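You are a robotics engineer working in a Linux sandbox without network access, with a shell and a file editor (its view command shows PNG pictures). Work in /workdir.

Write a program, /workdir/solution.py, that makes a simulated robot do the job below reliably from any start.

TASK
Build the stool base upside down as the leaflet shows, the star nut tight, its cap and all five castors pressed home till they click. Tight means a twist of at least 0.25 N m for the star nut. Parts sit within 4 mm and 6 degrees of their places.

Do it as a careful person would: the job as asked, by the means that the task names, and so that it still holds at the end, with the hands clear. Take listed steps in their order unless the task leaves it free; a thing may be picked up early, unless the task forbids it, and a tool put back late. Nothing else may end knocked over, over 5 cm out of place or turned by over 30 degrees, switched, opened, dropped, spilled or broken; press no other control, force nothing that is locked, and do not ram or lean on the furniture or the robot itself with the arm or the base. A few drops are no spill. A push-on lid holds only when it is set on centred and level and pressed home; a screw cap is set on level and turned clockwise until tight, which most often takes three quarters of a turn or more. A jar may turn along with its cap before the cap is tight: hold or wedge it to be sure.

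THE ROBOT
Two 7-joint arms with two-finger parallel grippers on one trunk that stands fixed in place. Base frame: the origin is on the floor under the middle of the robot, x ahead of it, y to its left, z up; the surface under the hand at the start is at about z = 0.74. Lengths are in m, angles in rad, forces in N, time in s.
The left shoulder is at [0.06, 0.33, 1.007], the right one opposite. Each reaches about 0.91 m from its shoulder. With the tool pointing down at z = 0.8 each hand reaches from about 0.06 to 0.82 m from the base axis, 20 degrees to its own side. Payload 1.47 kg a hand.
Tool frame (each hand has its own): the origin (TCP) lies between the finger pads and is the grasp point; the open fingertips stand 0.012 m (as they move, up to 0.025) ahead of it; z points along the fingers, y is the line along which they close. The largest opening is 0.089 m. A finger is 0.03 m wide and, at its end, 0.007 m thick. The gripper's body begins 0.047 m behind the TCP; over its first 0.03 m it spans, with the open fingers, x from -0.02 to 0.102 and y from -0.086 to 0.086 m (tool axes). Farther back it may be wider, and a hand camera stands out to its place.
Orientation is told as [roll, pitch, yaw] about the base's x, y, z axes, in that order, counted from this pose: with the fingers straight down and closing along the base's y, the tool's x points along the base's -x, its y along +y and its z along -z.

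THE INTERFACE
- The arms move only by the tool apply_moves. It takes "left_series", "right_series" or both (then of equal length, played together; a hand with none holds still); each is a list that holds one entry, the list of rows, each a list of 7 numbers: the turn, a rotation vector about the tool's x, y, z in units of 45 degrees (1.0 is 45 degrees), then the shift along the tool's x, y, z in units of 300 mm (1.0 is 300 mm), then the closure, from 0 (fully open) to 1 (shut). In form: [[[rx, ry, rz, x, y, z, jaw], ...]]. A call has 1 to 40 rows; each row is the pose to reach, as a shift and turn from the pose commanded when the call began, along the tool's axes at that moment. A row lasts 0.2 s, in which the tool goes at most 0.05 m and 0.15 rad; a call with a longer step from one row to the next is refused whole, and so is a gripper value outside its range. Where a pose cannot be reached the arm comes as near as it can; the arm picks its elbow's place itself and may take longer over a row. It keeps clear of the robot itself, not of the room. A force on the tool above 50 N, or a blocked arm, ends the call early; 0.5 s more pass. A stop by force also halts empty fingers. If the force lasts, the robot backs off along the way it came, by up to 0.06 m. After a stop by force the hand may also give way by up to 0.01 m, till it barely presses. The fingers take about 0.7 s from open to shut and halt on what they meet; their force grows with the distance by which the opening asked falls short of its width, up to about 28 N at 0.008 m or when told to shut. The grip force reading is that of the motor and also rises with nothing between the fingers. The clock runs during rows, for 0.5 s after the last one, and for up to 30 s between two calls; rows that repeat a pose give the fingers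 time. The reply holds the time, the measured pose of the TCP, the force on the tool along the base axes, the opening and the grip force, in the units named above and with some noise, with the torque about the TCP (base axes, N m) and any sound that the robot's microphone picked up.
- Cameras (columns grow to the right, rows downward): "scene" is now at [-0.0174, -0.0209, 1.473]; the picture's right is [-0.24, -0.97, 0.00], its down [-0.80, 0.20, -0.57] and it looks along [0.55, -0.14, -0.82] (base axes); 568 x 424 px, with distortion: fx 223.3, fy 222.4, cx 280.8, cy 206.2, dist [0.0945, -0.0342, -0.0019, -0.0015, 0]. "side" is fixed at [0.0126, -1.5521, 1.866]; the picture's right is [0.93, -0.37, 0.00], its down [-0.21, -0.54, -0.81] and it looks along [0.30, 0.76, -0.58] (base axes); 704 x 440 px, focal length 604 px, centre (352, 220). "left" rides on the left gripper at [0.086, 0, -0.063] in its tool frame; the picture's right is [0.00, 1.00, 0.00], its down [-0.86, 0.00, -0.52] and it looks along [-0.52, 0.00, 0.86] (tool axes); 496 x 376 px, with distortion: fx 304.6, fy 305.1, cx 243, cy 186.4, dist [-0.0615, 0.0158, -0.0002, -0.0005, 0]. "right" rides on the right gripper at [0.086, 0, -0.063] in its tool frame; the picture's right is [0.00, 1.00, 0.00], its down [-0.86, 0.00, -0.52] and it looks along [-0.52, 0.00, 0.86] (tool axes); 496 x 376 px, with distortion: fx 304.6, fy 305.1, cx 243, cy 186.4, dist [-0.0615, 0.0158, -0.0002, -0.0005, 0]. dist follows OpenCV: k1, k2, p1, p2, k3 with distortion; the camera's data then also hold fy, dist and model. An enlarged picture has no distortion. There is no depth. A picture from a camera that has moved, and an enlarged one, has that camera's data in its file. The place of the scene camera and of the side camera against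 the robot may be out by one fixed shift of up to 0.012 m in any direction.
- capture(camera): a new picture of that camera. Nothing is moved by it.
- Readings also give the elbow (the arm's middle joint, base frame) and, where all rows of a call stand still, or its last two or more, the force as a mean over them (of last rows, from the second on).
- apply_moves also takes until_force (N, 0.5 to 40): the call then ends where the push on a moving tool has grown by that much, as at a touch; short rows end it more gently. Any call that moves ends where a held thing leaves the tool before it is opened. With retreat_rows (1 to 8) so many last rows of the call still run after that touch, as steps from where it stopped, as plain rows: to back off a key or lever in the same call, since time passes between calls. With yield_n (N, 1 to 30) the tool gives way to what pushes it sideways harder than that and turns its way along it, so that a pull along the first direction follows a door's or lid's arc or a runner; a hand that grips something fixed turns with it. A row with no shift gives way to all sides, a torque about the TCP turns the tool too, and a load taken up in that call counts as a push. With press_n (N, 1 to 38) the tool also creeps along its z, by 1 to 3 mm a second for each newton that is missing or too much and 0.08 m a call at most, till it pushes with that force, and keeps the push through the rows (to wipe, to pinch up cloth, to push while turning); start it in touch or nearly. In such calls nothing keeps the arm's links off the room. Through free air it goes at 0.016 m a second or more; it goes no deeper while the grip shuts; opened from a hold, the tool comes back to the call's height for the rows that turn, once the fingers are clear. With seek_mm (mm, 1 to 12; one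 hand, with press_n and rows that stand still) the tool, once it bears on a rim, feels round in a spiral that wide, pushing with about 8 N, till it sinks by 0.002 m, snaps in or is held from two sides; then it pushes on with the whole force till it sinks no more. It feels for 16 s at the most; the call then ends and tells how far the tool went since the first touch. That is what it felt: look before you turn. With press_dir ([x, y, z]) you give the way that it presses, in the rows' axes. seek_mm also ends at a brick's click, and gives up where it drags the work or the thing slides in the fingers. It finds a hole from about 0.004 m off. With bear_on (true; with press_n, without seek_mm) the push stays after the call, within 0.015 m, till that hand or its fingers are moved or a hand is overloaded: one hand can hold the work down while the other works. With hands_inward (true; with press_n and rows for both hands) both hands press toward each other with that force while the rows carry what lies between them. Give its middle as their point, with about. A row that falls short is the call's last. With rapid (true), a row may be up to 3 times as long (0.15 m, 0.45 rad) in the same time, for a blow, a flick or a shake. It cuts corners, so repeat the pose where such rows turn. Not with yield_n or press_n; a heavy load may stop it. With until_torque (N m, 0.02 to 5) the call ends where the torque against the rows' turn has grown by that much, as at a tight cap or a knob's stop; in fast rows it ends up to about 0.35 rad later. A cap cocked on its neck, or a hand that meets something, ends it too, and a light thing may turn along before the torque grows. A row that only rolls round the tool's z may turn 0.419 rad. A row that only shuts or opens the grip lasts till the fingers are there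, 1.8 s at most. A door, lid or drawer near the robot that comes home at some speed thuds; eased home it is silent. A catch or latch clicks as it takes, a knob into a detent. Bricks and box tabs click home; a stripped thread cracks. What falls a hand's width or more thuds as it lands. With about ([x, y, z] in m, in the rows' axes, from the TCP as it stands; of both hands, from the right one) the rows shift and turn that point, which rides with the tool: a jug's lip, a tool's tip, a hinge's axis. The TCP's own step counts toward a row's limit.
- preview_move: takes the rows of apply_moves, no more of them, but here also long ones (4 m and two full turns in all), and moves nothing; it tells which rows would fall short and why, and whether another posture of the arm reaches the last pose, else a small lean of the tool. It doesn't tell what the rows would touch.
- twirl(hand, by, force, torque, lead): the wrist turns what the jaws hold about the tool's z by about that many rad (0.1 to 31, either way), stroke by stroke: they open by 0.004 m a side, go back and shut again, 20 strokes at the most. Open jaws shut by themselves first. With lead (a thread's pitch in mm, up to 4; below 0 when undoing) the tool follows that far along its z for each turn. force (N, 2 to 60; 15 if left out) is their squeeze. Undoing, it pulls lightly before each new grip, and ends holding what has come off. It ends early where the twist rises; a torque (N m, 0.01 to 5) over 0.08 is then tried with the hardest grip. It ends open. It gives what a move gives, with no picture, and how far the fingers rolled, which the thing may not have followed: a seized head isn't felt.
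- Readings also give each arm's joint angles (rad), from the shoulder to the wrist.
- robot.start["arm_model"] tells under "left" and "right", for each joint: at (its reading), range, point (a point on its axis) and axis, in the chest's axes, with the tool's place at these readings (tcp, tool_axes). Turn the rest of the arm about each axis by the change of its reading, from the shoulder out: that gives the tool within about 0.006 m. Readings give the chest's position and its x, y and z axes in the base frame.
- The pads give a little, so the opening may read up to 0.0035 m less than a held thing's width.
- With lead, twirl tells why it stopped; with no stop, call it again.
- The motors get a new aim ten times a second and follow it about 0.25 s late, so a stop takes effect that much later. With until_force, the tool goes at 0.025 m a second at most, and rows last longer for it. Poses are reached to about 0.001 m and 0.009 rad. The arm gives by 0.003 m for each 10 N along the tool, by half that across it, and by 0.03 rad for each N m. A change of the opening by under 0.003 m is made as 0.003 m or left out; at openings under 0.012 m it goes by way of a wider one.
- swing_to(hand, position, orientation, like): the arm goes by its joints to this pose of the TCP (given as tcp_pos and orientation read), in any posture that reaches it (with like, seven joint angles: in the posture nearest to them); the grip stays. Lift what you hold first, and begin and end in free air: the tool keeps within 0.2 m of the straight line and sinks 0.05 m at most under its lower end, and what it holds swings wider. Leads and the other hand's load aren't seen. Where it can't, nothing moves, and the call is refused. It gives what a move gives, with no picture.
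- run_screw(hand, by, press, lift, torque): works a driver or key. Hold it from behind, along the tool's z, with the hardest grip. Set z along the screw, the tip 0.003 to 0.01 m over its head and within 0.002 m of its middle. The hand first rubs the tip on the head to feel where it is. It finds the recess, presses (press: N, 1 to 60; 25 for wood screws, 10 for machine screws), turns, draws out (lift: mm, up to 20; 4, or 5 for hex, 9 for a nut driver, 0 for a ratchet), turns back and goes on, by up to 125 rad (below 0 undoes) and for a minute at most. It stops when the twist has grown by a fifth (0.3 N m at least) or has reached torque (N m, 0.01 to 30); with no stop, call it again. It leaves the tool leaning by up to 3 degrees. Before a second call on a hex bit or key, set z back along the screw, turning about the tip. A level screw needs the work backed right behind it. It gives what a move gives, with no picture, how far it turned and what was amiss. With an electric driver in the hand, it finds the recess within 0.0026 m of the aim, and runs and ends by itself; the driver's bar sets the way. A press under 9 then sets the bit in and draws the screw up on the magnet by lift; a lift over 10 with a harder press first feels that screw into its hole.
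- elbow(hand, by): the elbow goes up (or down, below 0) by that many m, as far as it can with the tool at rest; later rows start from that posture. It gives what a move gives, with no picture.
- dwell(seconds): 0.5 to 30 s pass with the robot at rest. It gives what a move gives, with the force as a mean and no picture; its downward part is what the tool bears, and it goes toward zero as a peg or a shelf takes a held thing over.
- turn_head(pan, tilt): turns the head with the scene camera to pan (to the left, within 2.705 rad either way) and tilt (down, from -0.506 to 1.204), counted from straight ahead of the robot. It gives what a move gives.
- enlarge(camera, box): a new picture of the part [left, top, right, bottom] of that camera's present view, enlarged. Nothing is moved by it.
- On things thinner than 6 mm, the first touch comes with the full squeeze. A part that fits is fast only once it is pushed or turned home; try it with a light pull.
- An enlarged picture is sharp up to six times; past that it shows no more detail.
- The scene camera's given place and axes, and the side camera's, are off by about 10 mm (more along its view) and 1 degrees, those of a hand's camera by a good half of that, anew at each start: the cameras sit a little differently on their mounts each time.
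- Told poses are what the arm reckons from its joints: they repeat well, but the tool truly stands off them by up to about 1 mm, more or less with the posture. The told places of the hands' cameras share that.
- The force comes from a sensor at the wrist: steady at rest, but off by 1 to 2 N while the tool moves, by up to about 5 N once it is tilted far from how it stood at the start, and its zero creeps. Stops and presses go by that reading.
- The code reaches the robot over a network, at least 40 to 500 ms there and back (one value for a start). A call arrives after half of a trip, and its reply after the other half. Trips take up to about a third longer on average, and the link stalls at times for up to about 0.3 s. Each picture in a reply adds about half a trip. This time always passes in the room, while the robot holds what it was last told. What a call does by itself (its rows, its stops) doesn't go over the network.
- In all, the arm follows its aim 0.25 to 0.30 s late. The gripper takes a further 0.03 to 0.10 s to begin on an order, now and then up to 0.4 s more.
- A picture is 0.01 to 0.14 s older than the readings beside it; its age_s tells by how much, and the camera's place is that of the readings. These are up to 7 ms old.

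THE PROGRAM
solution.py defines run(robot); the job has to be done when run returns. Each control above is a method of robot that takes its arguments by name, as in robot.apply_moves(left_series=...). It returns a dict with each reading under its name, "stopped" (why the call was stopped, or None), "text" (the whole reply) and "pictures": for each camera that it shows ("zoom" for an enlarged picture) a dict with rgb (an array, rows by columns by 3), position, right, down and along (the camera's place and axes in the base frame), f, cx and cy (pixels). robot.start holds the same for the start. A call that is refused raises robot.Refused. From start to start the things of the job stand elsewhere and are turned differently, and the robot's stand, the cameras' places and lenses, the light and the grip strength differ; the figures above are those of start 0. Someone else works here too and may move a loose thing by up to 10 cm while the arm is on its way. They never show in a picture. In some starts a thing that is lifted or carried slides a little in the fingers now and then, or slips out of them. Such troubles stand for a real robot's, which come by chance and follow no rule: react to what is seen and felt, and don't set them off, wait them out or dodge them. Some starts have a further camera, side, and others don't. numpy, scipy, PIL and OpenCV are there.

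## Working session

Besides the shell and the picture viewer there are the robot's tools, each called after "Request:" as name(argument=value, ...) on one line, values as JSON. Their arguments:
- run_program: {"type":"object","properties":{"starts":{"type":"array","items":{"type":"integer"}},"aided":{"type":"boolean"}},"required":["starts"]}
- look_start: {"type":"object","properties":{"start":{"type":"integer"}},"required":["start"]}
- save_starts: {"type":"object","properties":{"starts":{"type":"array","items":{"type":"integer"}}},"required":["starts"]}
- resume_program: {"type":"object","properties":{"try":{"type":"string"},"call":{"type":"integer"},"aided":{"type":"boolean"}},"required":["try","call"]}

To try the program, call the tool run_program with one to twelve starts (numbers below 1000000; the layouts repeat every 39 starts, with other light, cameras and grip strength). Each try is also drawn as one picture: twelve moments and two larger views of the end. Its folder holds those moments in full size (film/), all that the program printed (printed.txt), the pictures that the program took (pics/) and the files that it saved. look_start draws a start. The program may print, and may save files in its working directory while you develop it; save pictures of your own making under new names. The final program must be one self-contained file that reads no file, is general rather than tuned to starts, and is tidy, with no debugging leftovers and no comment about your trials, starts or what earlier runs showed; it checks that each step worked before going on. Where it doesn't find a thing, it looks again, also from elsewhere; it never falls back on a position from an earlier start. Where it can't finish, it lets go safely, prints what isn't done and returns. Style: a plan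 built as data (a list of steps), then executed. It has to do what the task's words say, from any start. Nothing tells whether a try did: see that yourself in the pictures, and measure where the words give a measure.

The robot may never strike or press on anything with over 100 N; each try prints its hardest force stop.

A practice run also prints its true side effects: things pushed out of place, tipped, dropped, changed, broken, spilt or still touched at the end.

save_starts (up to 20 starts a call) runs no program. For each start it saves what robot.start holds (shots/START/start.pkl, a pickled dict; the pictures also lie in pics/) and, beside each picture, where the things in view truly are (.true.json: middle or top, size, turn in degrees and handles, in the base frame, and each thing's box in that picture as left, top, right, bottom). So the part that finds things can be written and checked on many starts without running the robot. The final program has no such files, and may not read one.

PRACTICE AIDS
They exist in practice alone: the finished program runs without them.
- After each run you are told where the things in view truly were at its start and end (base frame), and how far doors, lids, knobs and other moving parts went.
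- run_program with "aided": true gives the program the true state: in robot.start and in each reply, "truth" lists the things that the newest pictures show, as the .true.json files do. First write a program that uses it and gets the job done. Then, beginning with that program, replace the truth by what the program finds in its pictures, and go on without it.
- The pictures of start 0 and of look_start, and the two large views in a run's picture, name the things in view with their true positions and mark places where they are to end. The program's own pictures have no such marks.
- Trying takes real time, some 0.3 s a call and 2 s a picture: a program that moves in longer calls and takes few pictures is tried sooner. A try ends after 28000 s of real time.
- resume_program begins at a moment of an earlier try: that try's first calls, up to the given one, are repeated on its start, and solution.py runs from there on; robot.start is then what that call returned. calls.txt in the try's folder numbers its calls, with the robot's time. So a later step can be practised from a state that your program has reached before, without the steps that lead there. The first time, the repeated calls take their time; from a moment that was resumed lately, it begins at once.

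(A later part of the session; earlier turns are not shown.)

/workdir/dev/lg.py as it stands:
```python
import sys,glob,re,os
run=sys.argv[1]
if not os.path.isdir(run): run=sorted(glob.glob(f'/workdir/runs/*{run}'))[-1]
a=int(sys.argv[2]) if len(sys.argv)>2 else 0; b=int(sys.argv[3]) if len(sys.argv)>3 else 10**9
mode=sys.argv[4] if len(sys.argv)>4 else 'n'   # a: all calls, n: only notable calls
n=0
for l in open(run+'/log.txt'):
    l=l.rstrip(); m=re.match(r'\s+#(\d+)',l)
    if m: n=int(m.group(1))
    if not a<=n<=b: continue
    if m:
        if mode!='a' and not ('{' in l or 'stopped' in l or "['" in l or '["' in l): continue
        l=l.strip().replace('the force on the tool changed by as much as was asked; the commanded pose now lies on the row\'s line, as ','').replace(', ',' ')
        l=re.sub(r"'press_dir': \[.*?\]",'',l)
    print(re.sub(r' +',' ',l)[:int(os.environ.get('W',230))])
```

Request:
run_program(starts=[234,236,244,245,251,258,259,253,265,237,263,240])

```text
start 234: the program ran to its end; ended at 919 s after 443 calls; force stops 1, the hardest at 50 N; side effects: none; picture: runs/023_start234/film.png
truly, at the start (base frame, m): base hub middle [0.399, -0.028, 0.778], turned -22.0 degrees; base leg middle [0.343, 0.181, 0.759], turned 93.0 degrees; base leg middle [0.452, 0.177, 0.759], turned 111.0 degrees; base leg middle [0.566, -0.012, 0.759], turned 66.0 degrees; base leg middle [0.552, 0.197, 0.759], turned 87.0 degrees; base leg middle [0.624, 0.193, 0.759], turned 90.0 degrees; clamp plate middle [0.633, -0.46, 0.747], turned 10.0 degrees; hub washer middle [0.684, 0.14, 0.759], turned -90.0 degrees; star nut middle [0.785, 0.083, 0.747], turned 131.0 degrees; thread cap middle [0.739, 0.307, 0.746], turned -112.0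 degrees; grey castor middle [0.525, -0.205, 0.764], turned -169.0 degrees; grey castor middle [0.38, -0.341, 0.764], turned -140.0 degrees; grey castor middle [0.6, -0.332, 0.764], turned 116.0 degrees; grey castor middle [0.37, -0.639, 0.764], turned 86.0 degrees; grey castor middle [0.603, -0.619, 0.764], turned -107.0 degrees; peg board middle [0.684, 0.205, 0.752], turned -90.0 degrees
truly, at the end (base frame, m): base hub middle [0.534, -0.009, 0.778], turned -132.0 degrees; base leg middle [0.649, 0.014, 0.759], turned 12.0 degrees; base leg middle [0.423, 0.039, 0.759], turned 156.0 degrees; base leg middle [0.591, -0.115, 0.759], turned -61.0 degrees; base leg middle [0.544, 0.109, 0.759], turned 84.0 degrees; base leg middle [0.451, -0.099, 0.759], turned -132.0 degrees; clamp plate middle [0.533, -0.011, 0.785], turned 117.0 degrees; hub washer middle [0.532, -0.011, 0.793], turned 37.0 degrees; star nut middle [0.785, 0.083, 0.747], turned 131.0 degrees; thread cap middle [0.739, 0.307, 0.746], turned -112.0 degrees; grey castor middle [0.525, -0.205, 0.764], turned -169.0 degrees; grey castor middle [0.38, -0.341, 0.764], turned -140.0 degrees; grey castor middle [0.6, -0.332, 0.764], turned 116.0 degrees; grey castor middle [0.37, -0.639, 0.764], turned 86.0 degrees; grey castor middle [0.603, -0.619, 0.764], turned -107.0 degrees; castor block middle [0.446, -0.475, 0.754], turned -90.0 degrees
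lay the washer on the plate: the washer does not go home
lay the washer on the plate: no washer was found
lay the washer on the plate: no washer was found
lay the washer on the plate: no washer was found
lay the washer on the plate: no washer was found
lay the washer on the plate: no washer was found
lay the washer on the plate: no washer was found
lay the washer on the plate: no washer was found
not done: lay the washer on the plate; set the star nut on the stud; screw the star nut tight; press the cap home; press the five castors home

start 236: the program ran to its end; ended at 1386 s after 598 calls; force stops 0; side effects: none; picture: runs/023_start236/film.png
truly, at the start (base frame, m): base hub middle [0.6, 0.016, 0.778], turned 113.0 degrees; base leg middle [0.335, 0.31, 0.759], turned 89.0 degrees; base leg middle [0.416, 0.451, 0.759], turned 107.0 degrees; base leg middle [0.461, 0.307, 0.759], turned 5.0 degrees; base leg middle [0.476, 0.21, 0.759], turned -158.0 degrees; base leg middle [0.782, 0.483, 0.759], turned 178.0 degrees; clamp plate middle [0.693, -0.368, 0.747], turned -43.0 degrees; hub washer middle [0.667, 0.254, 0.759], turned -78.0 degrees; star nut middle [0.674, 0.406, 0.752], turned 55.0 degrees; thread cap middle [0.799, 0.326, 0.746], turned -86.0 degrees; grey castor middle [0.371, -0.03, 0.764], turned -49.0 degrees; grey castor middle [0.478, -0.537, 0.764], turned -47.0 degrees; grey castor middle [0.385, -0.218, 0.764], turned 45.0 degrees; grey castor middle [0.653, -0.196, 0.764], turned -67.0 degrees; grey castor middle [0.498, -0.15, 0.764], turned 14.0 degrees; peg board middle [0.654, 0.318, 0.752], turned -78.0 degrees
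truly, at the end (base frame, m): base hub middle [0.503, 0.001, 0.778], turned 8.0 degrees; base leg middle [0.419, -0.082, 0.759], turned -136.0 degrees; base leg middle [0.558, -0.106, 0.759], turned -64.0 degrees; base leg middle [0.624, 0.019, 0.759], turned 8.0 degrees; base leg middle [0.526, 0.12, 0.759], turned 79.0 degrees; base leg middle [0.399, 0.057, 0.759], turned 152.0 degrees; clamp plate middle [0.506, 0.001, 0.785], turned -55.0 degrees; hub washer middle [0.506, 0.001, 0.792], turned 114.0 degrees; star nut middle [0.505, 0.001, 0.801], turned 110.0 degrees; thread cap middle [0.505, 0.001, 0.815], turned -39.0 degrees; grey castor middle [0.685, 0.038, 0.789], turned 148.0 degrees; grey castor middle [0.546, 0.208, 0.789], turned 68.0 degrees; grey castor middle [0.606, -0.177, 0.789], turned -12.0 degrees; grey castor middle [0.337, 0.077, 0.789], turned -72.0 degrees; grey castor middle [0.375, -0.147, 0.789], turned -52.0 degrees; castor block middle [0.446, -0.375, 0.754], turned -90.0 degrees
all steps are done

start 244: the program ran to its end; ended at 2011 s after 741 calls; force stops 0; side effects: none; picture: runs/023_start244/film.png
truly, at the start (base frame, m): base hub middle [0.603, -0.058, 0.778], turned 65.0 degrees; base leg middle [0.366, 0.338, 0.759], turned 122.0 degrees; base leg middle [0.419, 0.151, 0.759], turned 165.0 degrees; base leg middle [0.386, -0.029, 0.759], turned 4.0 degrees; base leg middle [0.48, 0.321, 0.759], turned 87.0 degrees; base leg middle [0.547, 0.231, 0.759], turned 86.0 degrees; clamp plate middle [0.703, -0.35, 0.747], turned 116.0 degrees; hub washer middle [0.643, 0.277, 0.759], turned -107.0 degrees; star nut middle [0.56, 0.077, 0.747], turned -64.0 degrees; thread cap middle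 [0.64, 0.39, 0.75], turned -31.0 degrees; grey castor middle [0.599, -0.196, 0.764], turned 94.0 degrees; grey castor middle [0.564, -0.415, 0.764], turned 27.0 degrees; grey castor middle [0.492, -0.202, 0.764], turned 68.0 degrees; grey castor middle [0.281, -0.525, 0.764], turned 60.0 degrees; grey castor middle [0.321, -0.174, 0.764], turned -133.0 degrees; castor block middle [0.396, -0.375, 0.754], turned -90.0 degrees
truly, at the end (base frame, m): base hub middle [0.438, 0.016, 0.778], turned -15.0 degrees; base leg middle [0.366, 0.109, 0.759], turned 128.0 degrees; base leg middle [0.556, -0.016, 0.759], turned -15.0 degrees; base leg middle [0.445, -0.105, 0.759], turned -88.0 degrees; base leg middle [0.328, -0.026, 0.759], turned -160.0 degrees; base leg middle [0.507, 0.116, 0.759], turned 56.0 degrees; clamp plate middle [0.441, 0.016, 0.785], turned 176.0 degrees; hub washer middle [0.441, 0.015, 0.792], turned -128.0 degrees; star nut middle [0.44, 0.015, 0.801], turned -158.0 degrees; thread cap middle [0.44, 0.015, 0.815], turned -73.0 degrees; grey castor middle [0.614, -0.029, 0.789], turned 154.0 degrees; grey castor middle [0.321, 0.152, 0.789], turned -83.0 degrees; grey castor middle [0.459, -0.19, 0.789], turned -44.0 degrees; grey castor middle [0.254, -0.067, 0.789], turned -104.0 degrees; grey castor middle [0.547, 0.194, 0.789], turned 95.0 degrees; castor block middle [0.396, -0.375, 0.754], turned -90.0 degrees
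set the hub where the base has room: the leg is no longer where it was
drop the five legs into the hub: the leg slipped out of the fingers
drop the five legs into the hub: the base is not where it was seen
all steps are done

start 245: the program ran to its end; ended at 1700 s after 793 calls; force stops 0; side effects: none; picture: runs/023_start245/film.png
truly, at the start (base frame, m): base hub middle [0.498, -0.02, 0.778], turned -78.0 degrees; base leg middle [0.339, 0.343, 0.759], turned -100.0 degrees; base leg middle [0.421, 0.161, 0.759], turned 167.0 degrees; base leg middle [0.448, 0.386, 0.759], turned 112.0 degrees; base leg middle [0.581, 0.409, 0.759], turned 76.0 degrees; base leg middle [0.63, 0.173, 0.759], turned -35.0 degrees; clamp plate middle [0.701, -0.298, 0.747], turned 73.0 degrees; hub washer middle [0.684, 0.29, 0.759], turned -90.0 degrees; star nut middle [0.783, 0.307, 0.747], turned -76.0 degrees; thread cap middle [0.844, 0.292, 0.746], turned 82.0 degrees; grey castor middle [0.364, -0.067, 0.764], turned 6.0 degrees; grey castor middle [0.514, -0.42, 0.779], turned 83.0 degrees; grey castor middle [0.371, -0.185, 0.764], turned -6.0 degrees; grey castor middle [0.661, -0.438, 0.764], turned -46.0 degrees; grey castor middle [0.632, -0.086, 0.764], turned -116.0 degrees; castor block middle [0.432, -0.345, 0.754], turned -92.0 degrees
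truly, at the end (base frame, m): base hub middle [0.528, -0.009, 0.778], turned -112.0 degrees; base leg middle [0.629, 0.052, 0.759], turned 32.0 degrees; base leg middle [0.498, 0.105, 0.759], turned 104.0 degrees; base leg middle [0.408, -0.003, 0.759], turned 176.0 degrees; base leg middle [0.619, -0.088, 0.759], turned -40.0 degrees; base leg middle [0.482, -0.122, 0.759], turned -112.0 degrees; clamp plate middle [0.527, -0.011, 0.785], turned 86.0 degrees; hub washer middle [0.527, -0.011, 0.792], turned -137.0 degrees; star nut middle [0.527, -0.011, 0.801], turned -36.0 degrees; thread cap middle [0.527, -0.011, 0.815], turned -106.0 degrees; grey castor middle [0.475, 0.163, 0.789], turned -109.0 degrees; grey castor middle [0.691, -0.134, 0.789], turned 12.0 degrees; grey castor middle [0.459, -0.206, 0.789], turned -68.0 degrees; grey castor middle [0.343, -0.009, 0.789], turned -48.0 degrees; grey castor middle [0.698, 0.106, 0.789], turned 72.0 degrees; castor block middle [0.431, -0.344, 0.754], turned -91.0 degrees
find the parts: the hub was not seen well enough to calibrate on
drop the five legs into the hub: the leg did not go in
all steps are done

start 251: the program ran to its end; ended at 1516 s after 591 calls; force stops 0; side effects: none; picture: runs/023_start251/film.png
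truly, at the start (base frame, m): base hub middle [0.671, -0.13, 0.778], turned -12.0 degrees; base leg middle [0.34, 0.311, 0.759], turned 96.0 degrees; base leg middle [0.391, 0.079, 0.759], turned -98.0 degrees; base leg middle [0.465, 0.309, 0.759], turned 88.0 degrees; base leg middle [0.563, 0.085, 0.759], turned -77.0 degrees; base leg middle [0.791, 0.25, 0.759], turned -99.0 degrees; clamp plate middle [0.667, -0.373, 0.747], turned -34.0 degrees; hub washer middle [0.652, 0.153, 0.759], turned -97.0 degrees; star nut middle [0.604, 0.365, 0.747], turned 170.0 degrees; thread cap middle [0.685, 0.368, 0.746], turned -26.0 degrees; grey castor middle [0.364, -0.225, 0.764], turned -103.0 degrees; grey castor middle [0.45, -0.199, 0.764], turned -178.0 degrees; grey castor middle [0.487, -0.548, 0.764], turned 24.0 degrees; grey castor middle [0.346, -0.067, 0.764], turned -2.0 degrees; grey castor middle [0.46, -0.079, 0.764], turned -166.0 degrees; castor block middle [0.446, -0.375, 0.754], turned -90.0 degrees
truly, at the end (base frame, m): base hub middle [0.498, -0.044, 0.778], turned -69.0 degrees; base leg middle [0.541, -0.159, 0.759], turned -69.0 degrees; base leg middle [0.619, -0.041, 0.759], turned 2.0 degrees; base leg middle [0.399, 0.02, 0.759], turned 146.0 degrees; base leg middle [0.532, 0.069, 0.759], turned 74.0 degrees; base leg middle [0.406, -0.122, 0.759], turned -141.0 degrees; clamp plate middle [0.499, -0.046, 0.785], turned -12.0 degrees; hub washer middle [0.499, -0.046, 0.792], turned 63.0 degrees; star nut middle [0.499, -0.047, 0.801], turned -87.0 degrees; thread cap middle [0.499, -0.047, 0.815], turned -142.0 degrees; grey castor middle [0.346, -0.185, 0.789], turned -96.0 degrees; grey castor middle [0.349, 0.052, 0.789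], turned -36.0 degrees; grey castor middle [0.705, -0.028, 0.789], turned 44.0 degrees; grey castor middle [0.583, -0.233, 0.789], turned -17.0 degrees; grey castor middle [0.542, 0.13, 0.789], turned -136.0 degrees; castor block middle [0.446, -0.375, 0.754], turned -90.0 degrees
all steps are done

start 258: the program ran to its end; ended at 2046 s after 736 calls; force stops 0; side effects: none; picture: runs/023_start258/film.png
truly, at the start (base frame, m): base hub middle [0.523, 0.045, 0.778], turned -41.0 degrees; base leg middle [0.386, 0.382, 0.759], turned 94.0 degrees; base leg middle [0.482, 0.265, 0.759], turned 88.0 degrees; base leg middle [0.546, 0.391, 0.759], turned 85.0 degrees; base leg middle [0.639, 0.373, 0.759], turned -88.0 degrees; base leg middle [0.703, 0.09, 0.759], turned -38.0 degrees; clamp plate middle [0.51, -0.141, 0.747], turned 174.0 degrees; hub washer middle [0.794, 0.321, 0.759], turned -76.0 degrees; star nut middle [0.549, 0.182, 0.747], turned 16.0 degrees; thread cap middle [0.693, 0.452, 0.746], turned 7.0 degrees; grey castor middle [0.4, -0.043, 0.764], turned -174.0 degrees; grey castor middle [0.665, -0.383, 0.779], turned 152.0 degrees; grey castor middle [0.632, -0.146, 0.764], turned 80.0 degrees; grey castor middle [0.706, -0.06, 0.764], turned -176.0 degrees; grey castor middle [0.794, -0.329, 0.764], turned -117.0 degrees; castor block middle [0.566, -0.365, 0.754], turned -91.0 degrees
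truly, at the end (base frame, m): base hub middle [0.536, 0.103, 0.778], turned -71.0 degrees; base leg middle [0.441, 0.028, 0.759], turned -143.0 degrees; base leg middle [0.439, 0.17, 0.759], turned 145.0 degrees; base leg middle [0.572, 0.216, 0.759], turned 73.0 degrees; base leg middle [0.576, -0.012, 0.759], turned -71.0 degrees; base leg middle [0.657, 0.103, 0.759], turned 1.0 degrees; clamp plate middle [0.537, 0.101, 0.785], turned -10.0 degrees; hub washer middle [0.537, 0.101, 0.792], turned 20.0 degrees; star nut middle [0.537, 0.101, 0.801], turned -15.0 degrees; thread cap middle [0.537, 0.101, 0.815], turned -70.0 degrees; grey castor middle [0.397, -0.017, 0.789], turned 1.0 degrees; grey castor middle [0.613, -0.073, 0.789], turned 40.0 degrees; grey castor middle [0.381, 0.198, 0.789], turned -80.0 degrees; grey castor middle [0.582, 0.277, 0.789], turned -140.0 degrees; grey castor middle [0.717, 0.109, 0.789], turned 159.0 degrees
set the hub where the base has room: the castor is no longer where it was
all steps are done

start 259: the program ran to its end; ended at 1513 s after 623 calls; force stops 0; side effects: none; picture: runs/023_start259/film.png
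truly, at the start (base frame, m): base hub middle [0.641, -0.088, 0.778], turned -135.0 degrees; base leg middle [0.464, 0.132, 0.759], turned 82.0 degrees; base leg middle [0.42, 0.434, 0.759], turned 38.0 degrees; base leg middle [0.823, 0.311, 0.759], turned 75.0 degrees; base leg middle [0.636, 0.134, 0.759], turned 169.0 degrees; base leg middle [0.576, 0.378, 0.759], turned 63.0 degrees; clamp plate middle [0.381, -0.14, 0.747], turned 162.0 degrees; hub washer middle [0.704, 0.278, 0.759], turned -99.0 degrees; star nut middle [0.726, 0.42, 0.755], turned 43.0 degrees; thread cap middle [0.528, 0.04, 0.746], turned -113.0 degrees; grey castor middle [0.528, -0.23, 0.764], turned 55.0 degrees; grey castor middle [0.625, -0.372, 0.764], turned -11.0 degrees; grey castor middle [0.375, -0.558, 0.764], turned -143.0 degrees; grey castor middle [0.531, -0.52, 0.764], turned 84.0 degrees; grey castor middle [0.5, -0.049, 0.764], turned 172.0 degrees; castor block middle [0.446, -0.375, 0.754], turned -90.0 degrees
truly, at the end (base frame, m): base hub middle [0.528, -0.018, 0.778], turned -41.0 degrees; base leg middle [0.411, -0.011, 0.759], turned 176.0 degrees; base leg middle [0.632, 0.043, 0.759], turned 32.0 degrees; base leg middle [0.621, -0.098, 0.759], turned -41.0 degrees; base leg middle [0.502, 0.097, 0.759], turned 104.0 degrees; base leg middle [0.484, -0.13, 0.759], turned -113.0 degrees; clamp plate middle [0.53, -0.02, 0.785], turned 72.0 degrees; hub washer middle [0.53, -0.02, 0.792], turned -122.0 degrees; star nut middle [0.53, -0.02, 0.801], turned 125.0 degrees; thread cap middle [0.53, -0.02, 0.815], turned 99.0 degrees; grey castor middle [0.461, -0.214, 0.789], turned -68.0 degrees; grey castor middle [0.701, 0.097, 0.789], turned 72.0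 degrees; grey castor middle [0.693, -0.144, 0.789], turned 13.0 degrees; grey castor middle [0.479, 0.154, 0.789], turned -108.0 degrees; grey castor middle [0.35, -0.013, 0.789], turned -27.0 degrees; castor block middle [0.446, -0.375, 0.754], turned -90.0 degrees
all steps are done

start 253: the program ran to its end; ended at 1624 s after 704 calls; force stops 0; side effects: none; picture: runs/023_start253/film.png
truly, at the start (base frame, m): base hub middle [0.625, 0.022, 0.778], turned 138.0 degrees; base leg middle [0.458, 0.075, 0.759], turned 78.0 degrees; base leg middle [0.507, 0.305, 0.759], turned 167.0 degrees; base leg middle [0.511, 0.436, 0.759], turned 158.0 degrees; base leg middle [0.642, 0.279, 0.759], turned -85.0 degrees; base leg middle [0.709, 0.334, 0.759], turned 90.0 degrees; clamp plate middle [0.745, -0.158, 0.747], turned 88.0 degrees; hub washer middle [0.816, 0.313, 0.759], turned -87.0 degrees; star nut middle [0.762, -0.008, 0.747], turned 61.0 degrees; thread cap middle [0.825, 0.136, 0.746], turned -88.0 degrees; grey castor middle [0.511, -0.199, 0.764], turned -98.0 degrees; grey castor middle [0.585, -0.122, 0.764], turned 107.0 degrees; grey castor middle [0.654, -0.305, 0.779], turned -152.0 degrees; grey castor middle [0.467, -0.099, 0.764], turned 73.0 degrees; grey castor middle [0.689, -0.501, 0.764], turned -175.0 degrees; castor block middle [0.546, -0.325, 0.754], turned -90.0 degrees
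truly, at the end (base frame, m): base hub middle [0.614, 0.051, 0.778], turned 149.0 degrees; base leg middle [0.51, 0.116, 0.759], turned 148.0 degrees; base leg middle [0.659, -0.058, 0.759], turned -67.0 degrees; base leg middle [0.521, -0.025, 0.759], turned -140.0 degrees; base leg middle [0.641, 0.169, 0.759], turned 76.0 degrees; base leg middle [0.731, 0.063, 0.759], turned 5.0 degrees; clamp plate middle [0.612, 0.053, 0.785], turned 139.0 degrees; hub washer middle [0.612, 0.053, 0.792], turned 8.0 degrees; star nut middle [0.612, 0.052, 0.801], turned -60.0 degrees; thread cap middle [0.612, 0.052, 0.815], turned -138.0 degrees; grey castor middle [0.431, 0.155, 0.789], turned -177.0 degrees; grey castor middle [0.673, -0.133, 0.789], turned -156.0 degrees; grey castor middle [0.819, 0.061, 0.789], turned -36.0 degrees; grey castor middle [0.479, -0.073, 0.789], turned 3.0 degrees; grey castor middle [0.655, 0.257, 0.789], turned 105.0 degrees
press the five castors home: the castor is not seen in its place
all steps are done

start 265: the program ran to its end; ended at 4517 s after 1974 calls; force stops 0; side effects: none; picture: runs/023_start265/film.png
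truly, at the start (base frame, m): base hub middle [0.473, -0.021, 0.778], turned 38.0 degrees; base leg middle [0.355, 0.292, 0.759], turned -92.0 degrees; base leg middle [0.428, 0.265, 0.759], turned 87.0 degrees; base leg middle [0.489, 0.35, 0.759], turned 89.0 degrees; base leg middle [0.549, 0.302, 0.759], turned 85.0 degrees; base leg middle [0.62, 0.308, 0.759], turned 91.0 degrees; clamp plate middle [0.718, -0.41, 0.747], turned 117.0 degrees; hub washer middle [0.695, 0.176, 0.759], turned -85.0 degrees; star nut middle [0.608, 0.129, 0.747], turned 162.0 degrees; thread cap middle [0.686, 0.27, 0.754], turned -22.0 degrees; grey castor middle [0.484, -0.171, 0.764], turned 134.0 degrees; grey castor middle [0.377, -0.173, 0.764], turned -136.0 degrees; grey castor middle [0.346, -0.061, 0.764], turned 177.0 degrees; grey castor middle [0.619, -0.275, 0.764], turned -44.0 degrees; grey castor middle [0.653, -0.149, 0.764], turned 119.0 degrees; castor block middle [0.446, -0.375, 0.754], turned -90.0 degrees
truly, at the end (base frame, m): base hub middle [0.499, -0.028, 0.778], turned -61.0 degrees; base leg middle [0.618, -0.006, 0.759], turned 12.0 degrees; base leg middle [0.517, 0.089, 0.759], turned 82.0 degrees; base leg middle [0.419, -0.118, 0.759], turned -133.0 degrees; base leg middle [0.59, 0.299, 0.755], turned 90.0 degrees; base leg middle [0.621, 0.308, 0.759], turned 92.0 degrees; clamp plate middle [0.718, -0.41, 0.747], turned 117.0 degrees; hub washer middle [0.695, 0.176, 0.759], turned -85.0 degrees; star nut middle [0.62, 0.139, 0.747], turned 171.0 degrees; thread cap middle [0.509, 0.281, 0.746], turned 15.0 degrees; grey castor middle [0.484, -0.171, 0.764], turned 134.0 degrees; grey castor middle [0.393, -0.552, 0.764], turned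 -119.0 degrees; grey castor middle [0.346, -0.061, 0.764], turned 177.0 degrees; grey castor middle [0.619, -0.275, 0.764], turned -44.0 degrees; grey castor middle [0.653, -0.149, 0.764], turned 119.0 degrees; castor block middle [0.446, -0.375, 0.754], turned -90.0 degrees
drop the five legs into the hub: the leg slipped out of the fingers
drop the five legs into the hub: the leg slipped out of the fingers
not done: drop the five legs into the hub; lay the clamp plate over the stud; lay the washer on the plate; set the star nut on the stud; screw the star nut tight; press the cap home; press the five castors home

start 237: the program ran to its end; ended at 1472 s after 653 calls; force stops 0; side effects: none; picture: runs/023_start237/film.png
truly, at the start (base frame, m): base hub middle [0.527, 0.017, 0.778], turned -76.0 degrees; base leg middle [0.372, 0.35, 0.759], turned -93.0 degrees; base leg middle [0.448, 0.158, 0.759], turned -176.0 degrees; base leg middle [0.426, 0.385, 0.759], turned 88.0 degrees; base leg middle [0.849, 0.425, 0.759], turned 84.0 degrees; base leg middle [0.612, 0.403, 0.759], turned 110.0 degrees; clamp plate middle [0.729, -0.33, 0.747], turned 82.0 degrees; hub washer middle [0.707, 0.236, 0.759], turned -102.0 degrees; star nut middle [0.626, 0.181, 0.747], turned -103.0 degrees; thread cap middle [0.702, 0.479, 0.746], turned 116.0 degrees; grey castor middle [0.602, -0.165, 0.764], turned -84.0 degrees; grey castor middle [0.43, -0.46, 0.764], turned 30.0 degrees; grey castor middle [0.66, 0.056, 0.764], turned 157.0 degrees; grey castor middle [0.418, -0.102, 0.764], turned 91.0 degrees; grey castor middle [0.658, -0.468, 0.764], turned -38.0 degrees; castor block middle [0.496, -0.325, 0.754], turned -90.0 degrees
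truly, at the end (base frame, m): base hub middle [0.569, -0.007, 0.778], turned 25.0 degrees; base leg middle [0.558, 0.114, 0.759], turned 96.0 degrees; base leg middle [0.454, 0.019, 0.759], turned 167.0 degrees; base leg middle [0.512, -0.11, 0.759], turned -119.0 degrees; base leg middle [0.653, -0.094, 0.759], turned -47.0 degrees; base leg middle [0.68, 0.044, 0.759], turned 25.0 degrees; clamp plate middle [0.572, -0.006, 0.785], turned 146.0 degrees; hub washer middle [0.571, -0.006, 0.792], turned -137.0 degrees; star nut middle [0.571, -0.006, 0.801], turned -124.0 degrees; thread cap middle [0.571, -0.006, 0.815], turned -58.0 degrees; grey castor middle [0.559, 0.175, 0.789], turned -56.0 degrees; grey castor middle [0.75, 0.091, 0.789], turned 84.0 degrees; grey castor middle [0.701, -0.133, 0.789], turned 103.0 degrees; grey castor middle [0.396, 0.037, 0.789], turned 4.0 degrees; grey castor middle [0.484, -0.188, 0.789], turned -56.0 degrees; castor block middle [0.496, -0.325, 0.754], turned -90.0 degrees
set the hub where the base has room: the hub slipped out of the fingers
drop the five legs into the hub: the fingers did not close on the leg
all steps are done

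start 263: the program ran to its end; ended at 1373 s after 638 calls; force stops 0; side effects: none; picture: runs/023_start263/film.png
truly, at the start (base frame, m): base hub middle [0.428, 0.065, 0.778], turned 84.0 degrees; base leg middle [0.352, 0.374, 0.759], turned -86.0 degrees; base leg middle [0.447, 0.367, 0.759], turned 109.0 degrees; base leg middle [0.648, 0.111, 0.759], turned -180.0 degrees; base leg middle [0.682, 0.507, 0.759], turned -3.0 degrees; base leg middle [0.547, 0.339, 0.759], turned -77.0 degrees; clamp plate middle [0.745, -0.281, 0.747], turned 92.0 degrees; hub washer middle [0.736, 0.291, 0.759], turned -120.0 degrees; star nut middle [0.752, 0.392, 0.751], turned -104.0 degrees; thread cap middle [0.65, 0.204, 0.746], turned 45.0 degrees; grey castor middle [0.36, -0.066, 0.764], turned 2.0 degrees; grey castor middle [0.613, -0.185, 0.764], turned 4.0 degrees; grey castor middle [0.563, -0.052, 0.764], turned 21.0 degrees; grey castor middle [0.639, -0.422, 0.764], turned -167.0 degrees; grey castor middle [0.416, -0.161, 0.764], turned -93.0 degrees; castor block middle [0.446, -0.325, 0.754], turned -90.0 degrees
truly, at the end (base frame, m): base hub middle [0.536, 0.003, 0.778], turned 39.0 degrees; base leg middle [0.506, -0.111, 0.759], turned -105.0 degrees; base leg middle [0.63, 0.08, 0.759], turned 40.0 degrees; base leg middle [0.495, 0.117, 0.759], turned 111.0 degrees; base leg middle [0.638, -0.061, 0.759], turned -33.0 degrees; base leg middle [0.418, 0.0, 0.759], turned -178.0 degrees; clamp plate middle [0.537, 0.004, 0.785], turned 153.0 degrees; hub washer middle [0.537, 0.004, 0.792], turned 158.0 degrees; star nut middle [0.537, 0.004, 0.801], turned -83.0 degrees; thread cap middle [0.537, 0.004,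 0.815], turned -76.0 degrees; grey castor middle [0.466, 0.172, 0.789], turned -101.0 degrees; grey castor middle [0.493, -0.197, 0.789], turned -62.0 degrees; grey castor middle [0.686, -0.106, 0.789], turned -162.0 degrees; grey castor middle [0.686, 0.144, 0.789], turned 99.0 degrees; grey castor middle [0.354, -0.014, 0.789], turned -41.0 degrees; castor block middle [0.446, -0.325, 0.754], turned -90.0 degrees
press the cap home: the cap is not seen in its place
press the cap home: the cap is not seen in its place
all steps are done

start 240: the program ran to its end; ended at 1454 s after 625 calls; force stops 0; side effects: none; picture: runs/023_start240/film.png
truly, at the start (base frame, m): base hub middle [0.484, 0.031, 0.778], turned -90.0 degrees; base leg middle [0.71, 0.176, 0.759], turned 4.0 degrees; base leg middle [0.391, 0.275, 0.759], turned 83.0 degrees; base leg middle [0.54, 0.203, 0.759], turned 59.0 degrees; base leg middle [0.876, 0.291, 0.759], turned 97.0 degrees; base leg middle [0.569, 0.394, 0.759], turned 103.0 degrees; clamp plate middle [0.647, -0.059, 0.747], turned -52.0 degrees; hub washer middle [0.759, 0.322, 0.759], turned -89.0 degrees; star nut middle [0.443, 0.421, 0.747], turned -82.0 degrees; thread cap middle [0.651, 0.368, 0.746], turned -93.0 degrees; grey castor middle [0.425, -0.467, 0.764], turned -78.0 degrees; grey castor middle [0.501, -0.475, 0.764], turned 123.0 degrees; grey castor middle [0.646, -0.283, 0.764], turned 179.0 degrees; grey castor middle [0.708, -0.447, 0.764], turned 179.0 degrees; grey castor middle [0.551, -0.248, 0.779], turned -91.0 degrees; castor block middle [0.496, -0.325, 0.754], turned -90.0 degrees
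truly, at the end (base frame, m): base hub middle [0.537, 0.0, 0.778], turned 144.0 degrees; base leg middle [0.438, -0.069, 0.759], turned -144.0 degrees; base leg middle [0.573, 0.115, 0.759], turned 71.0 degrees; base leg middle [0.438, 0.072, 0.759], turned 144.0 degrees; base leg middle [0.654, 0.001, 0.759], turned 0.0 degrees; base leg middle [0.571, -0.113, 0.759], turned -72.0 degrees; clamp plate middle [0.534, 0.001, 0.785], turned 137.0 degrees; hub washer middle [0.535, 0.002, 0.792], turned -175.0 degrees; star nut middle [0.535, 0.001, 0.801], turned -180.0 degrees; thread cap middle [0.535, 0.001, 0.815], turned -174.0 degrees; grey castor middle [0.715, -0.005, 0.789], turned -162.0 degrees; grey castor middle [0.594, 0.171, 0.789], turned -99.0 degrees; grey castor middle [0.379, -0.129, 0.789], turned -81.0 degrees; grey castor middle [0.38, 0.101, 0.789], turned -82.0 degrees; grey castor middle [0.581, -0.194, 0.789], turned -141.0 degrees; castor block middle [0.496, -0.325, 0.754], turned -90.0 degrees
all steps are done
```

```bash
cd /workdir/dev; grep -n "TROUBLE\|STATE" /workdir/runs/023_start234/log.txt | tail -22 | cut -c1-150; n=$(grep "^STATE.*lay_the_washer" /workdir/runs/023_start234/log.txt | head -1 | awk '{print $2}'); W=260 python3 lg.py 023_start234 $n $((n+62)) a | grep -v "^found"
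```

```text
371:STATE 212 lay_the_clamp_pl real 881
427:STATE 245 plate_done real 960
428:STATE 245 lay_the_washer_o real 960
482:STATE 278 washer_done real 1050
483:STATE 278 lay_the_washer_o real 1050
497:STATE 290 washer_done real 1079
498:TROUBLE lay the washer on the plate the washer does not go home 
532:STATE 310 lay_the_washer_o real 1152
533:TROUBLE lay the washer on the plate no washer was found 
575:STATE 336 lay_the_washer_o real 1270
576:TROUBLE lay the washer on the plate no washer was found 
610:STATE 355 lay_the_washer_o real 1320
611:TROUBLE lay the washer on the plate no washer was found 
643:STATE 373 lay_the_washer_o real 1391
644:TROUBLE lay the washer on the plate no washer was found 
692:STATE 405 lay_the_washer_o real 1527
693:TROUBLE lay the washer on the plate no washer was found 
727:STATE 424 lay_the_washer_o real 1607
728:TROUBLE lay the washer on the plate no washer was found 
760:STATE 442 lay_the_washer_o real 1693
761:TROUBLE lay the washer on the plate no washer was found 
762:STATE 442 end real 1693
#245 look r [ 1.1 -0.1 0.3 0.6 -1.2 -0.6]
seat plate [ 0.76 -0.9 -0.54] 0.04428 0.682
STATE 245 plate_done real 960
STATE 245 lay_the_washer_o real 960
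plan washer [0.6853 0.1409 0.7606] 0.3192
#246 t=507.2 l apply [0.2804 0.5601 1.0598] F [-0.1 0.6 -0.1] M [-0.07 -0.04 0.01] gap 0.0888 0.1
#247 t=508.4 r apply [0.5306 -0.0115 0.8693] F [-0.1 0.0 -0.4] M [0.0 -0.02 -0.01] gap 0.0474 0
#248 t=510.8 r swing [0.279 -0.5596 1.0597] F [0.2 0.6 -0.1] M [-0.09 0.04 -0.04] gap 0.0474 0.2
#249 t=514.1 l swing [0.6647 0.177 0.8646] F [0.2 1.0 -0.2] M [-0.12 0.01 0.0] gap 0.0888 0.1
#250 t=516.0 l apply [0.6655 0.1751 0.8393] F [0.0 0.8 0.4] M [-0.06 0.01 0.02] gap 0.0888 0.1
#251 look l [ 0.1 -0.7 -0. 0. 0.8 -0.4]
#252 t=517.4 l apply [0.6646 0.176 0.8642] F [-0.1 0.9 0.1] M [-0.08 0.0 0.01] gap 0.0888 0
#253 t=519.4 l swing [0.6714 0.1149 0.8617] F [-0.2 0.1 -0.1] M [-0.01 -0.06 0.01] gap 0.0888 0
#254 t=521.4 l apply [0.671 0.1168 0.8444] F [0.2 0.2 -0.4] M [-0.01 0.0 0.02] gap 0.0888 0
#255 look l [-1.1 0.1 0.8 -4. 2.1 -5.5]
examine washer [0.6846 0.14 0.7599] 0 0.8047
 leaning [0.6848 0.1403 0.7594] 1 0.8092 0.000606
plan washer [0.6846 0.14 0.7599] 0.3192
pick washer left cost 0.3192 lean 0.006766 0 slope -2.249e-06 open 0.044 [0. 0. 0.0207]
#256 t=526.5 l apply [0.6701 0.1171 0.8626] F [0.0 0.4 -0.5] M [-0.03 -0.03 0.02] gap 0.0888 0.1
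#257 t=527.8 l swing [0.6845 0.1401 0.8583] F [-0.5 0.5 -0.4] M [-0.04 -0.08 0.03] gap 0.0888 0
#258 t=528.9 l apply [0.6843 0.1401 0.8392] F [-0.3 0.6 -0.2] M [-0.07 -0.05 0.02] gap 0.0888 0.1
#259 look l [-0.7 -0.2 0.4 2. -0. -0.2]
hover [ 0.25 0.31 0.01 -0.01 0.02 0.01] 0.7861
#260 t=530.8 l apply [0.6844 0.1399 0.8301] F [-0.3 0.2 -0.6] M [0.0 -0.05 0.02] gap 0.044 0.1
#261 t=533.7 l apply {'until_force': 6} [0.6842 0.1393 0.7794] F [-0.2 0.2 -0.4] M [-0.01 -0.04 0.01] gap 0.044 0
#262 t=535.3 l apply [0.6842 0.1394 0.7796] F [0.0 0.4 -0.3] M [-0.04 -0.01 0.01] gap 0.0292 28.3
#263 t=537.2 l apply [0.6838 0.1393 0.8154] F [-0.3 0.3 -0.6] M [-0.02 -0.05 0.02] gap 0.0292 28.6
#264 look l [-0.5 -0.6 0.1 0.6 -0.5 0.2]
load [-1.38 -0.11 -0.13 0.22 3.85 -0.01] 0.6712 0.293
carry 0.105 0
#265 t=539.0 l apply [0.6846 0.1398 0.87] F [0.1 0.2 -0.4] M [-0.01 0.0 0.02] gap 0.0292 28.6
#266 t=542.9 l swing [0.5317 -0.0105 0.8706] F [-0.1 0.1 -0.5] M [0.01 -0.03 0.01] gap 0.0292 27.7
#267 t=544.0 l apply [0.5312 -0.0093 0.8585] F [0.1 0.0 -0.7] M [0.01 0.0 0.02] gap 0.0292 28.3
#268 look l [ 1. -0.6 0.3 -6.3 -2.6 6.8]
load [ 0.4 -0.01 0.09 0.17 -0.07 -0.01] 0.7648 0.6115
core [ 2.08 -1.02 -0.41 -0.05 -0.06 0. ] 0.6003
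line up [-1.2 1.51 12.02] [ 0.26 0.28 -0. ]
#269 t=546.1 l apply {'until_force': 7} [0.5326 -0.0112 0.8466] F [0.0 0.5 0.0] M [-0.06 -0.01 0.01] gap 0.0292 27.2
#270 look l [-0.3 0.3 -0.4 0.9 3.2 -0. ]
load [ 0. 0. 0. -0. -0. -0.] 0.7675 0.7475
core [-0.8 -0.04 -0.43 -0.05 -0.04 0. ] 0.688
line up [ 0.71 -0.16 6.84] [-0.19 0.01 0. ]
#271 t=548.0 l apply {'until_force': 7} [0.5315 -0.011 0.8403] F [0.1 0.3 -0.1] M [-0.03 0.01 0.02] gap 0.0292 27.7
#272 look l [-0.2 -0.2 -0.3 0.7 2.8 -0.1]
load [ 0. 0. 0. 0. 0. -0.] 0.7827 0.7627
core [-0.45 0.03 -0.28 0.04 -0.05 -0. ] 0.6877
line up [0.22 0.26 0.55] [-0.16 0.02 0. ]
#273 t=549.9 l apply {'until_force': 4} [0.5317 -0.011 0.8363] F [-0.9 -0.1 0.0] M [0.03 -0.09 0.02] gap 0.0292 27.4 stopped in row 4 (left hand): far along as the tool got
short [-0.6825 0.1823 23.63 ]
#274 t=553.5 l apply {'press_n': 12 'seek_mm': 4} [0.5313 -0.0109 0.8165] F [-0.9 -0.1 0.4] M [0.01 -0.09 0.02] gap 0.0292 27.7 stopped in row 5 (left hand): it sank and bears again or is held from two sides; the commanded pose is now the measured one ['the le
#275 t=554.7 l apply {'until_force': 4} [0.5312 -0.0109 0.8184] F [-0.3 0.0 -0.7] M [0.01 -0.03 0.02] gap 0.0292 28.1
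short [-0.9336 0.1858 5.612 ]
#276 t=556.2 l apply [0.5312 -0.0109 0.8184] F [0.0 0.4 -0.5] M [-0.04 -0.02 0.01] gap 0.0381 0.1
#277 t=557.8 l apply [0.5315 -0.0114 0.8686] F [0.1 0.2 -0.2] M [-0.02 0.0 0.0] gap 0.0381 0
#278 look l [ 0.9 0.4 -0.1 -2.6 1.3 -0.1]
seat washer [1.98 0.85 4.12] 0.06866 0.743
STATE 278 washer_done real 1050
STATE 278 lay_the_washer_o real 1050
#279 t=561.2 l swing [0.2797 0.5605 1.0599] F [0.4 0.4 -0.4] M [-0.03 0.01 0.02] gap 0.0381 0.1
#280 t=563.8 r swing [0.5327 -0.0098 0.8686] F [0.1 0.3 0.3] M [-0.04 0.01 -0.02] gap 0.0474 0.1
#281 t=565.0 r apply [0.5341 -0.0113 0.8535] F [-0.3 0.0 -0.1] M [-0.01 -0.05 -0.02] gap 0.0474 0
#282 t=566.3 r apply [0.534 -0.0112 0.8536] F [-0.1 0.2 -0.1] M [-0.04 -0.02 -0.01] gap 0.0163 0.1
#283 t=569.7 r apply {'until_force': 3} [0.5338 -0.0107 0.8218] F [-0.4 -0.2 0.5] M [-0.01 -0.02 -0.02] gap 0.0163 0 stopped in row 13 (right hand): far along as the tool got
#284 t=571.3 r apply {'press_n': 12 } [0.5346 -0.0108 0.8219] F [-0.4 -0.1 0.9] M [-0.04 -0.01 -0.01] gap 0.0159 0.1 stopped in row 5 (right hand): the force on the tool passed its limit at 50 N (the readings are from after the stop); the commanded pose is now
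#285 t=573.3 r apply [0.5338 -0.0108 0.8619] F [-0.2 0.1 -0.2] M [-0.02 -0.04 -0.02] gap 0.0163 0 ['stops so far: 1 the hardest at 50 N']
#286 t=575.0 r apply [0.5338 -0.0108 0.8618] F [0.0 0.1 -0.2] M [-0.02 0.0 -0.02] gap 0.0888 0.1 ['stops so far: 1 the hardest at 50 N']
#287 t=576.6 r swing [0.5335 0.0177 0.8808] F [-0.3 -0.6 0.6] M [0.1 -0.05 0.01] gap 0.0888 0.1 ['stops so far: 1 the hardest at 50 N']
#288 look r [ 0.7 -0.3 -1.3 -1.9 1.2 2.1]
#289 t=578.9 r swing [0.5586 0.0042 0.8821] F [0.0 -0.5 -0.1] M [0.07 -0.01 -0.03] gap 0.0888 0 ['stops so far: 1 the hardest at 50 N']
#290 look r [-0.1 -0.6 0.2 0.1 0.2 -0.2]
seat washer [-0.77 2.28 3.35] 0.0888 0.8354
STATE 290 washer_done real 1079
TROUBLE lay the washer on the plate the washer does not go home
#291 t=581.9 r apply [0.5583 0.0042 0.9416] F [-0.1 -0.5 -0.4] M [0.06 -0.01 -0.04] gap 0.0888 0.1 ['stops so far: 1 the hardest at 50 N']
#292 t=584.8 r swing [0.2797 -0.5604 1.0601] F [0.1 0.5 0.2] M [-0.06 0.02 -0.04] gap 0.0888 0 ['stops so far: 1 the hardest at 50 N']
#293 t=586.4 l apply [0.2799 0.5604 1.0603] F [0.4 0.8 0.0] M [-0.09 0.04 0.0] gap 0.0888 0 ['stops so far: 1 the hardest at 50 N']
#294 t=589.4 l swing [0.3655 0.0795 1.0534] F [0.2 0.6 0.3] M [-0.06 0.03 0.01] gap 0.0888 0 ['stops so far: 1 the hardest at 50 N']
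#295 look l [ 0.6 0.1 0.6 -0.6 0.4 -0.4]
#296 t=591.6 l swing [0.6459 0.0808 1.0531] F [0.9 1.2 -0.3] M [-0.12 0.05 -0.05] gap 0.0888 0 ['stops so far: 1 the hardest at 50 N']
#297 look l [ 0.5 0.4 0.4 0.8 3. -2.6]
#298 t=594.0 l swing [0.6453 0.3605 1.0537] F [0.2 0.2 -0.3] M [0.0 -0.03 0.05] gap 0.0888 0 ['stops so far: 1 the hardest at 50 N']
#299 look l [ 0.5 0.5 0.5 2.3 -0.1 -5.8]
#300 t=596.6 l swing [0.3653 0.3604 1.0539] F [0.4 0.3 -0.1] M [-0.03 0.01 0.03] gap 0.0888 0.1 ['stops so far: 1 the hardest at 50 N']
#301 look l [ 0.8 -0.1 0.5 -1.7 -1. 0.1]
#302 t=598.7 l swing [0.28 0.5602 1.0603] F [0.2 0.3 0.0] M [-0.03 0.01 0.03] gap 0.0888 0.1 ['stops so far: 1 the hardest at 50 N']
#303 t=600.2 r swing [0.3659 -0.52 1.054] F [-0.1 0.5 0.0] M [-0.07 -0.04 -0.06] gap 0.0888 0.1 ['stops so far: 1 the hardest at 50 N']
#304 look r [-0.6 0. -0.1 3.2 5.9 4.1]
#305 t=602.6 r swing [0.6458 -0.52 1.0536] F [-0.1 0.6 0.0] M [-0.07 -0.02 -0.06] gap 0.0888 0 ['stops so far: 1 the hardest at 50 N']
#306 look r [ 0.3 -0.6 0.4 -1.5 1.6 1. ]
#307 t=605.3 r swing [0.6455 -0.2199 1.0539] F [-0.2 0.4 -0.2] M [-0.05 -0.05 -0.05] gap 0.0888 0.1 ['stops so far: 1 the hardest at 50 N']
```

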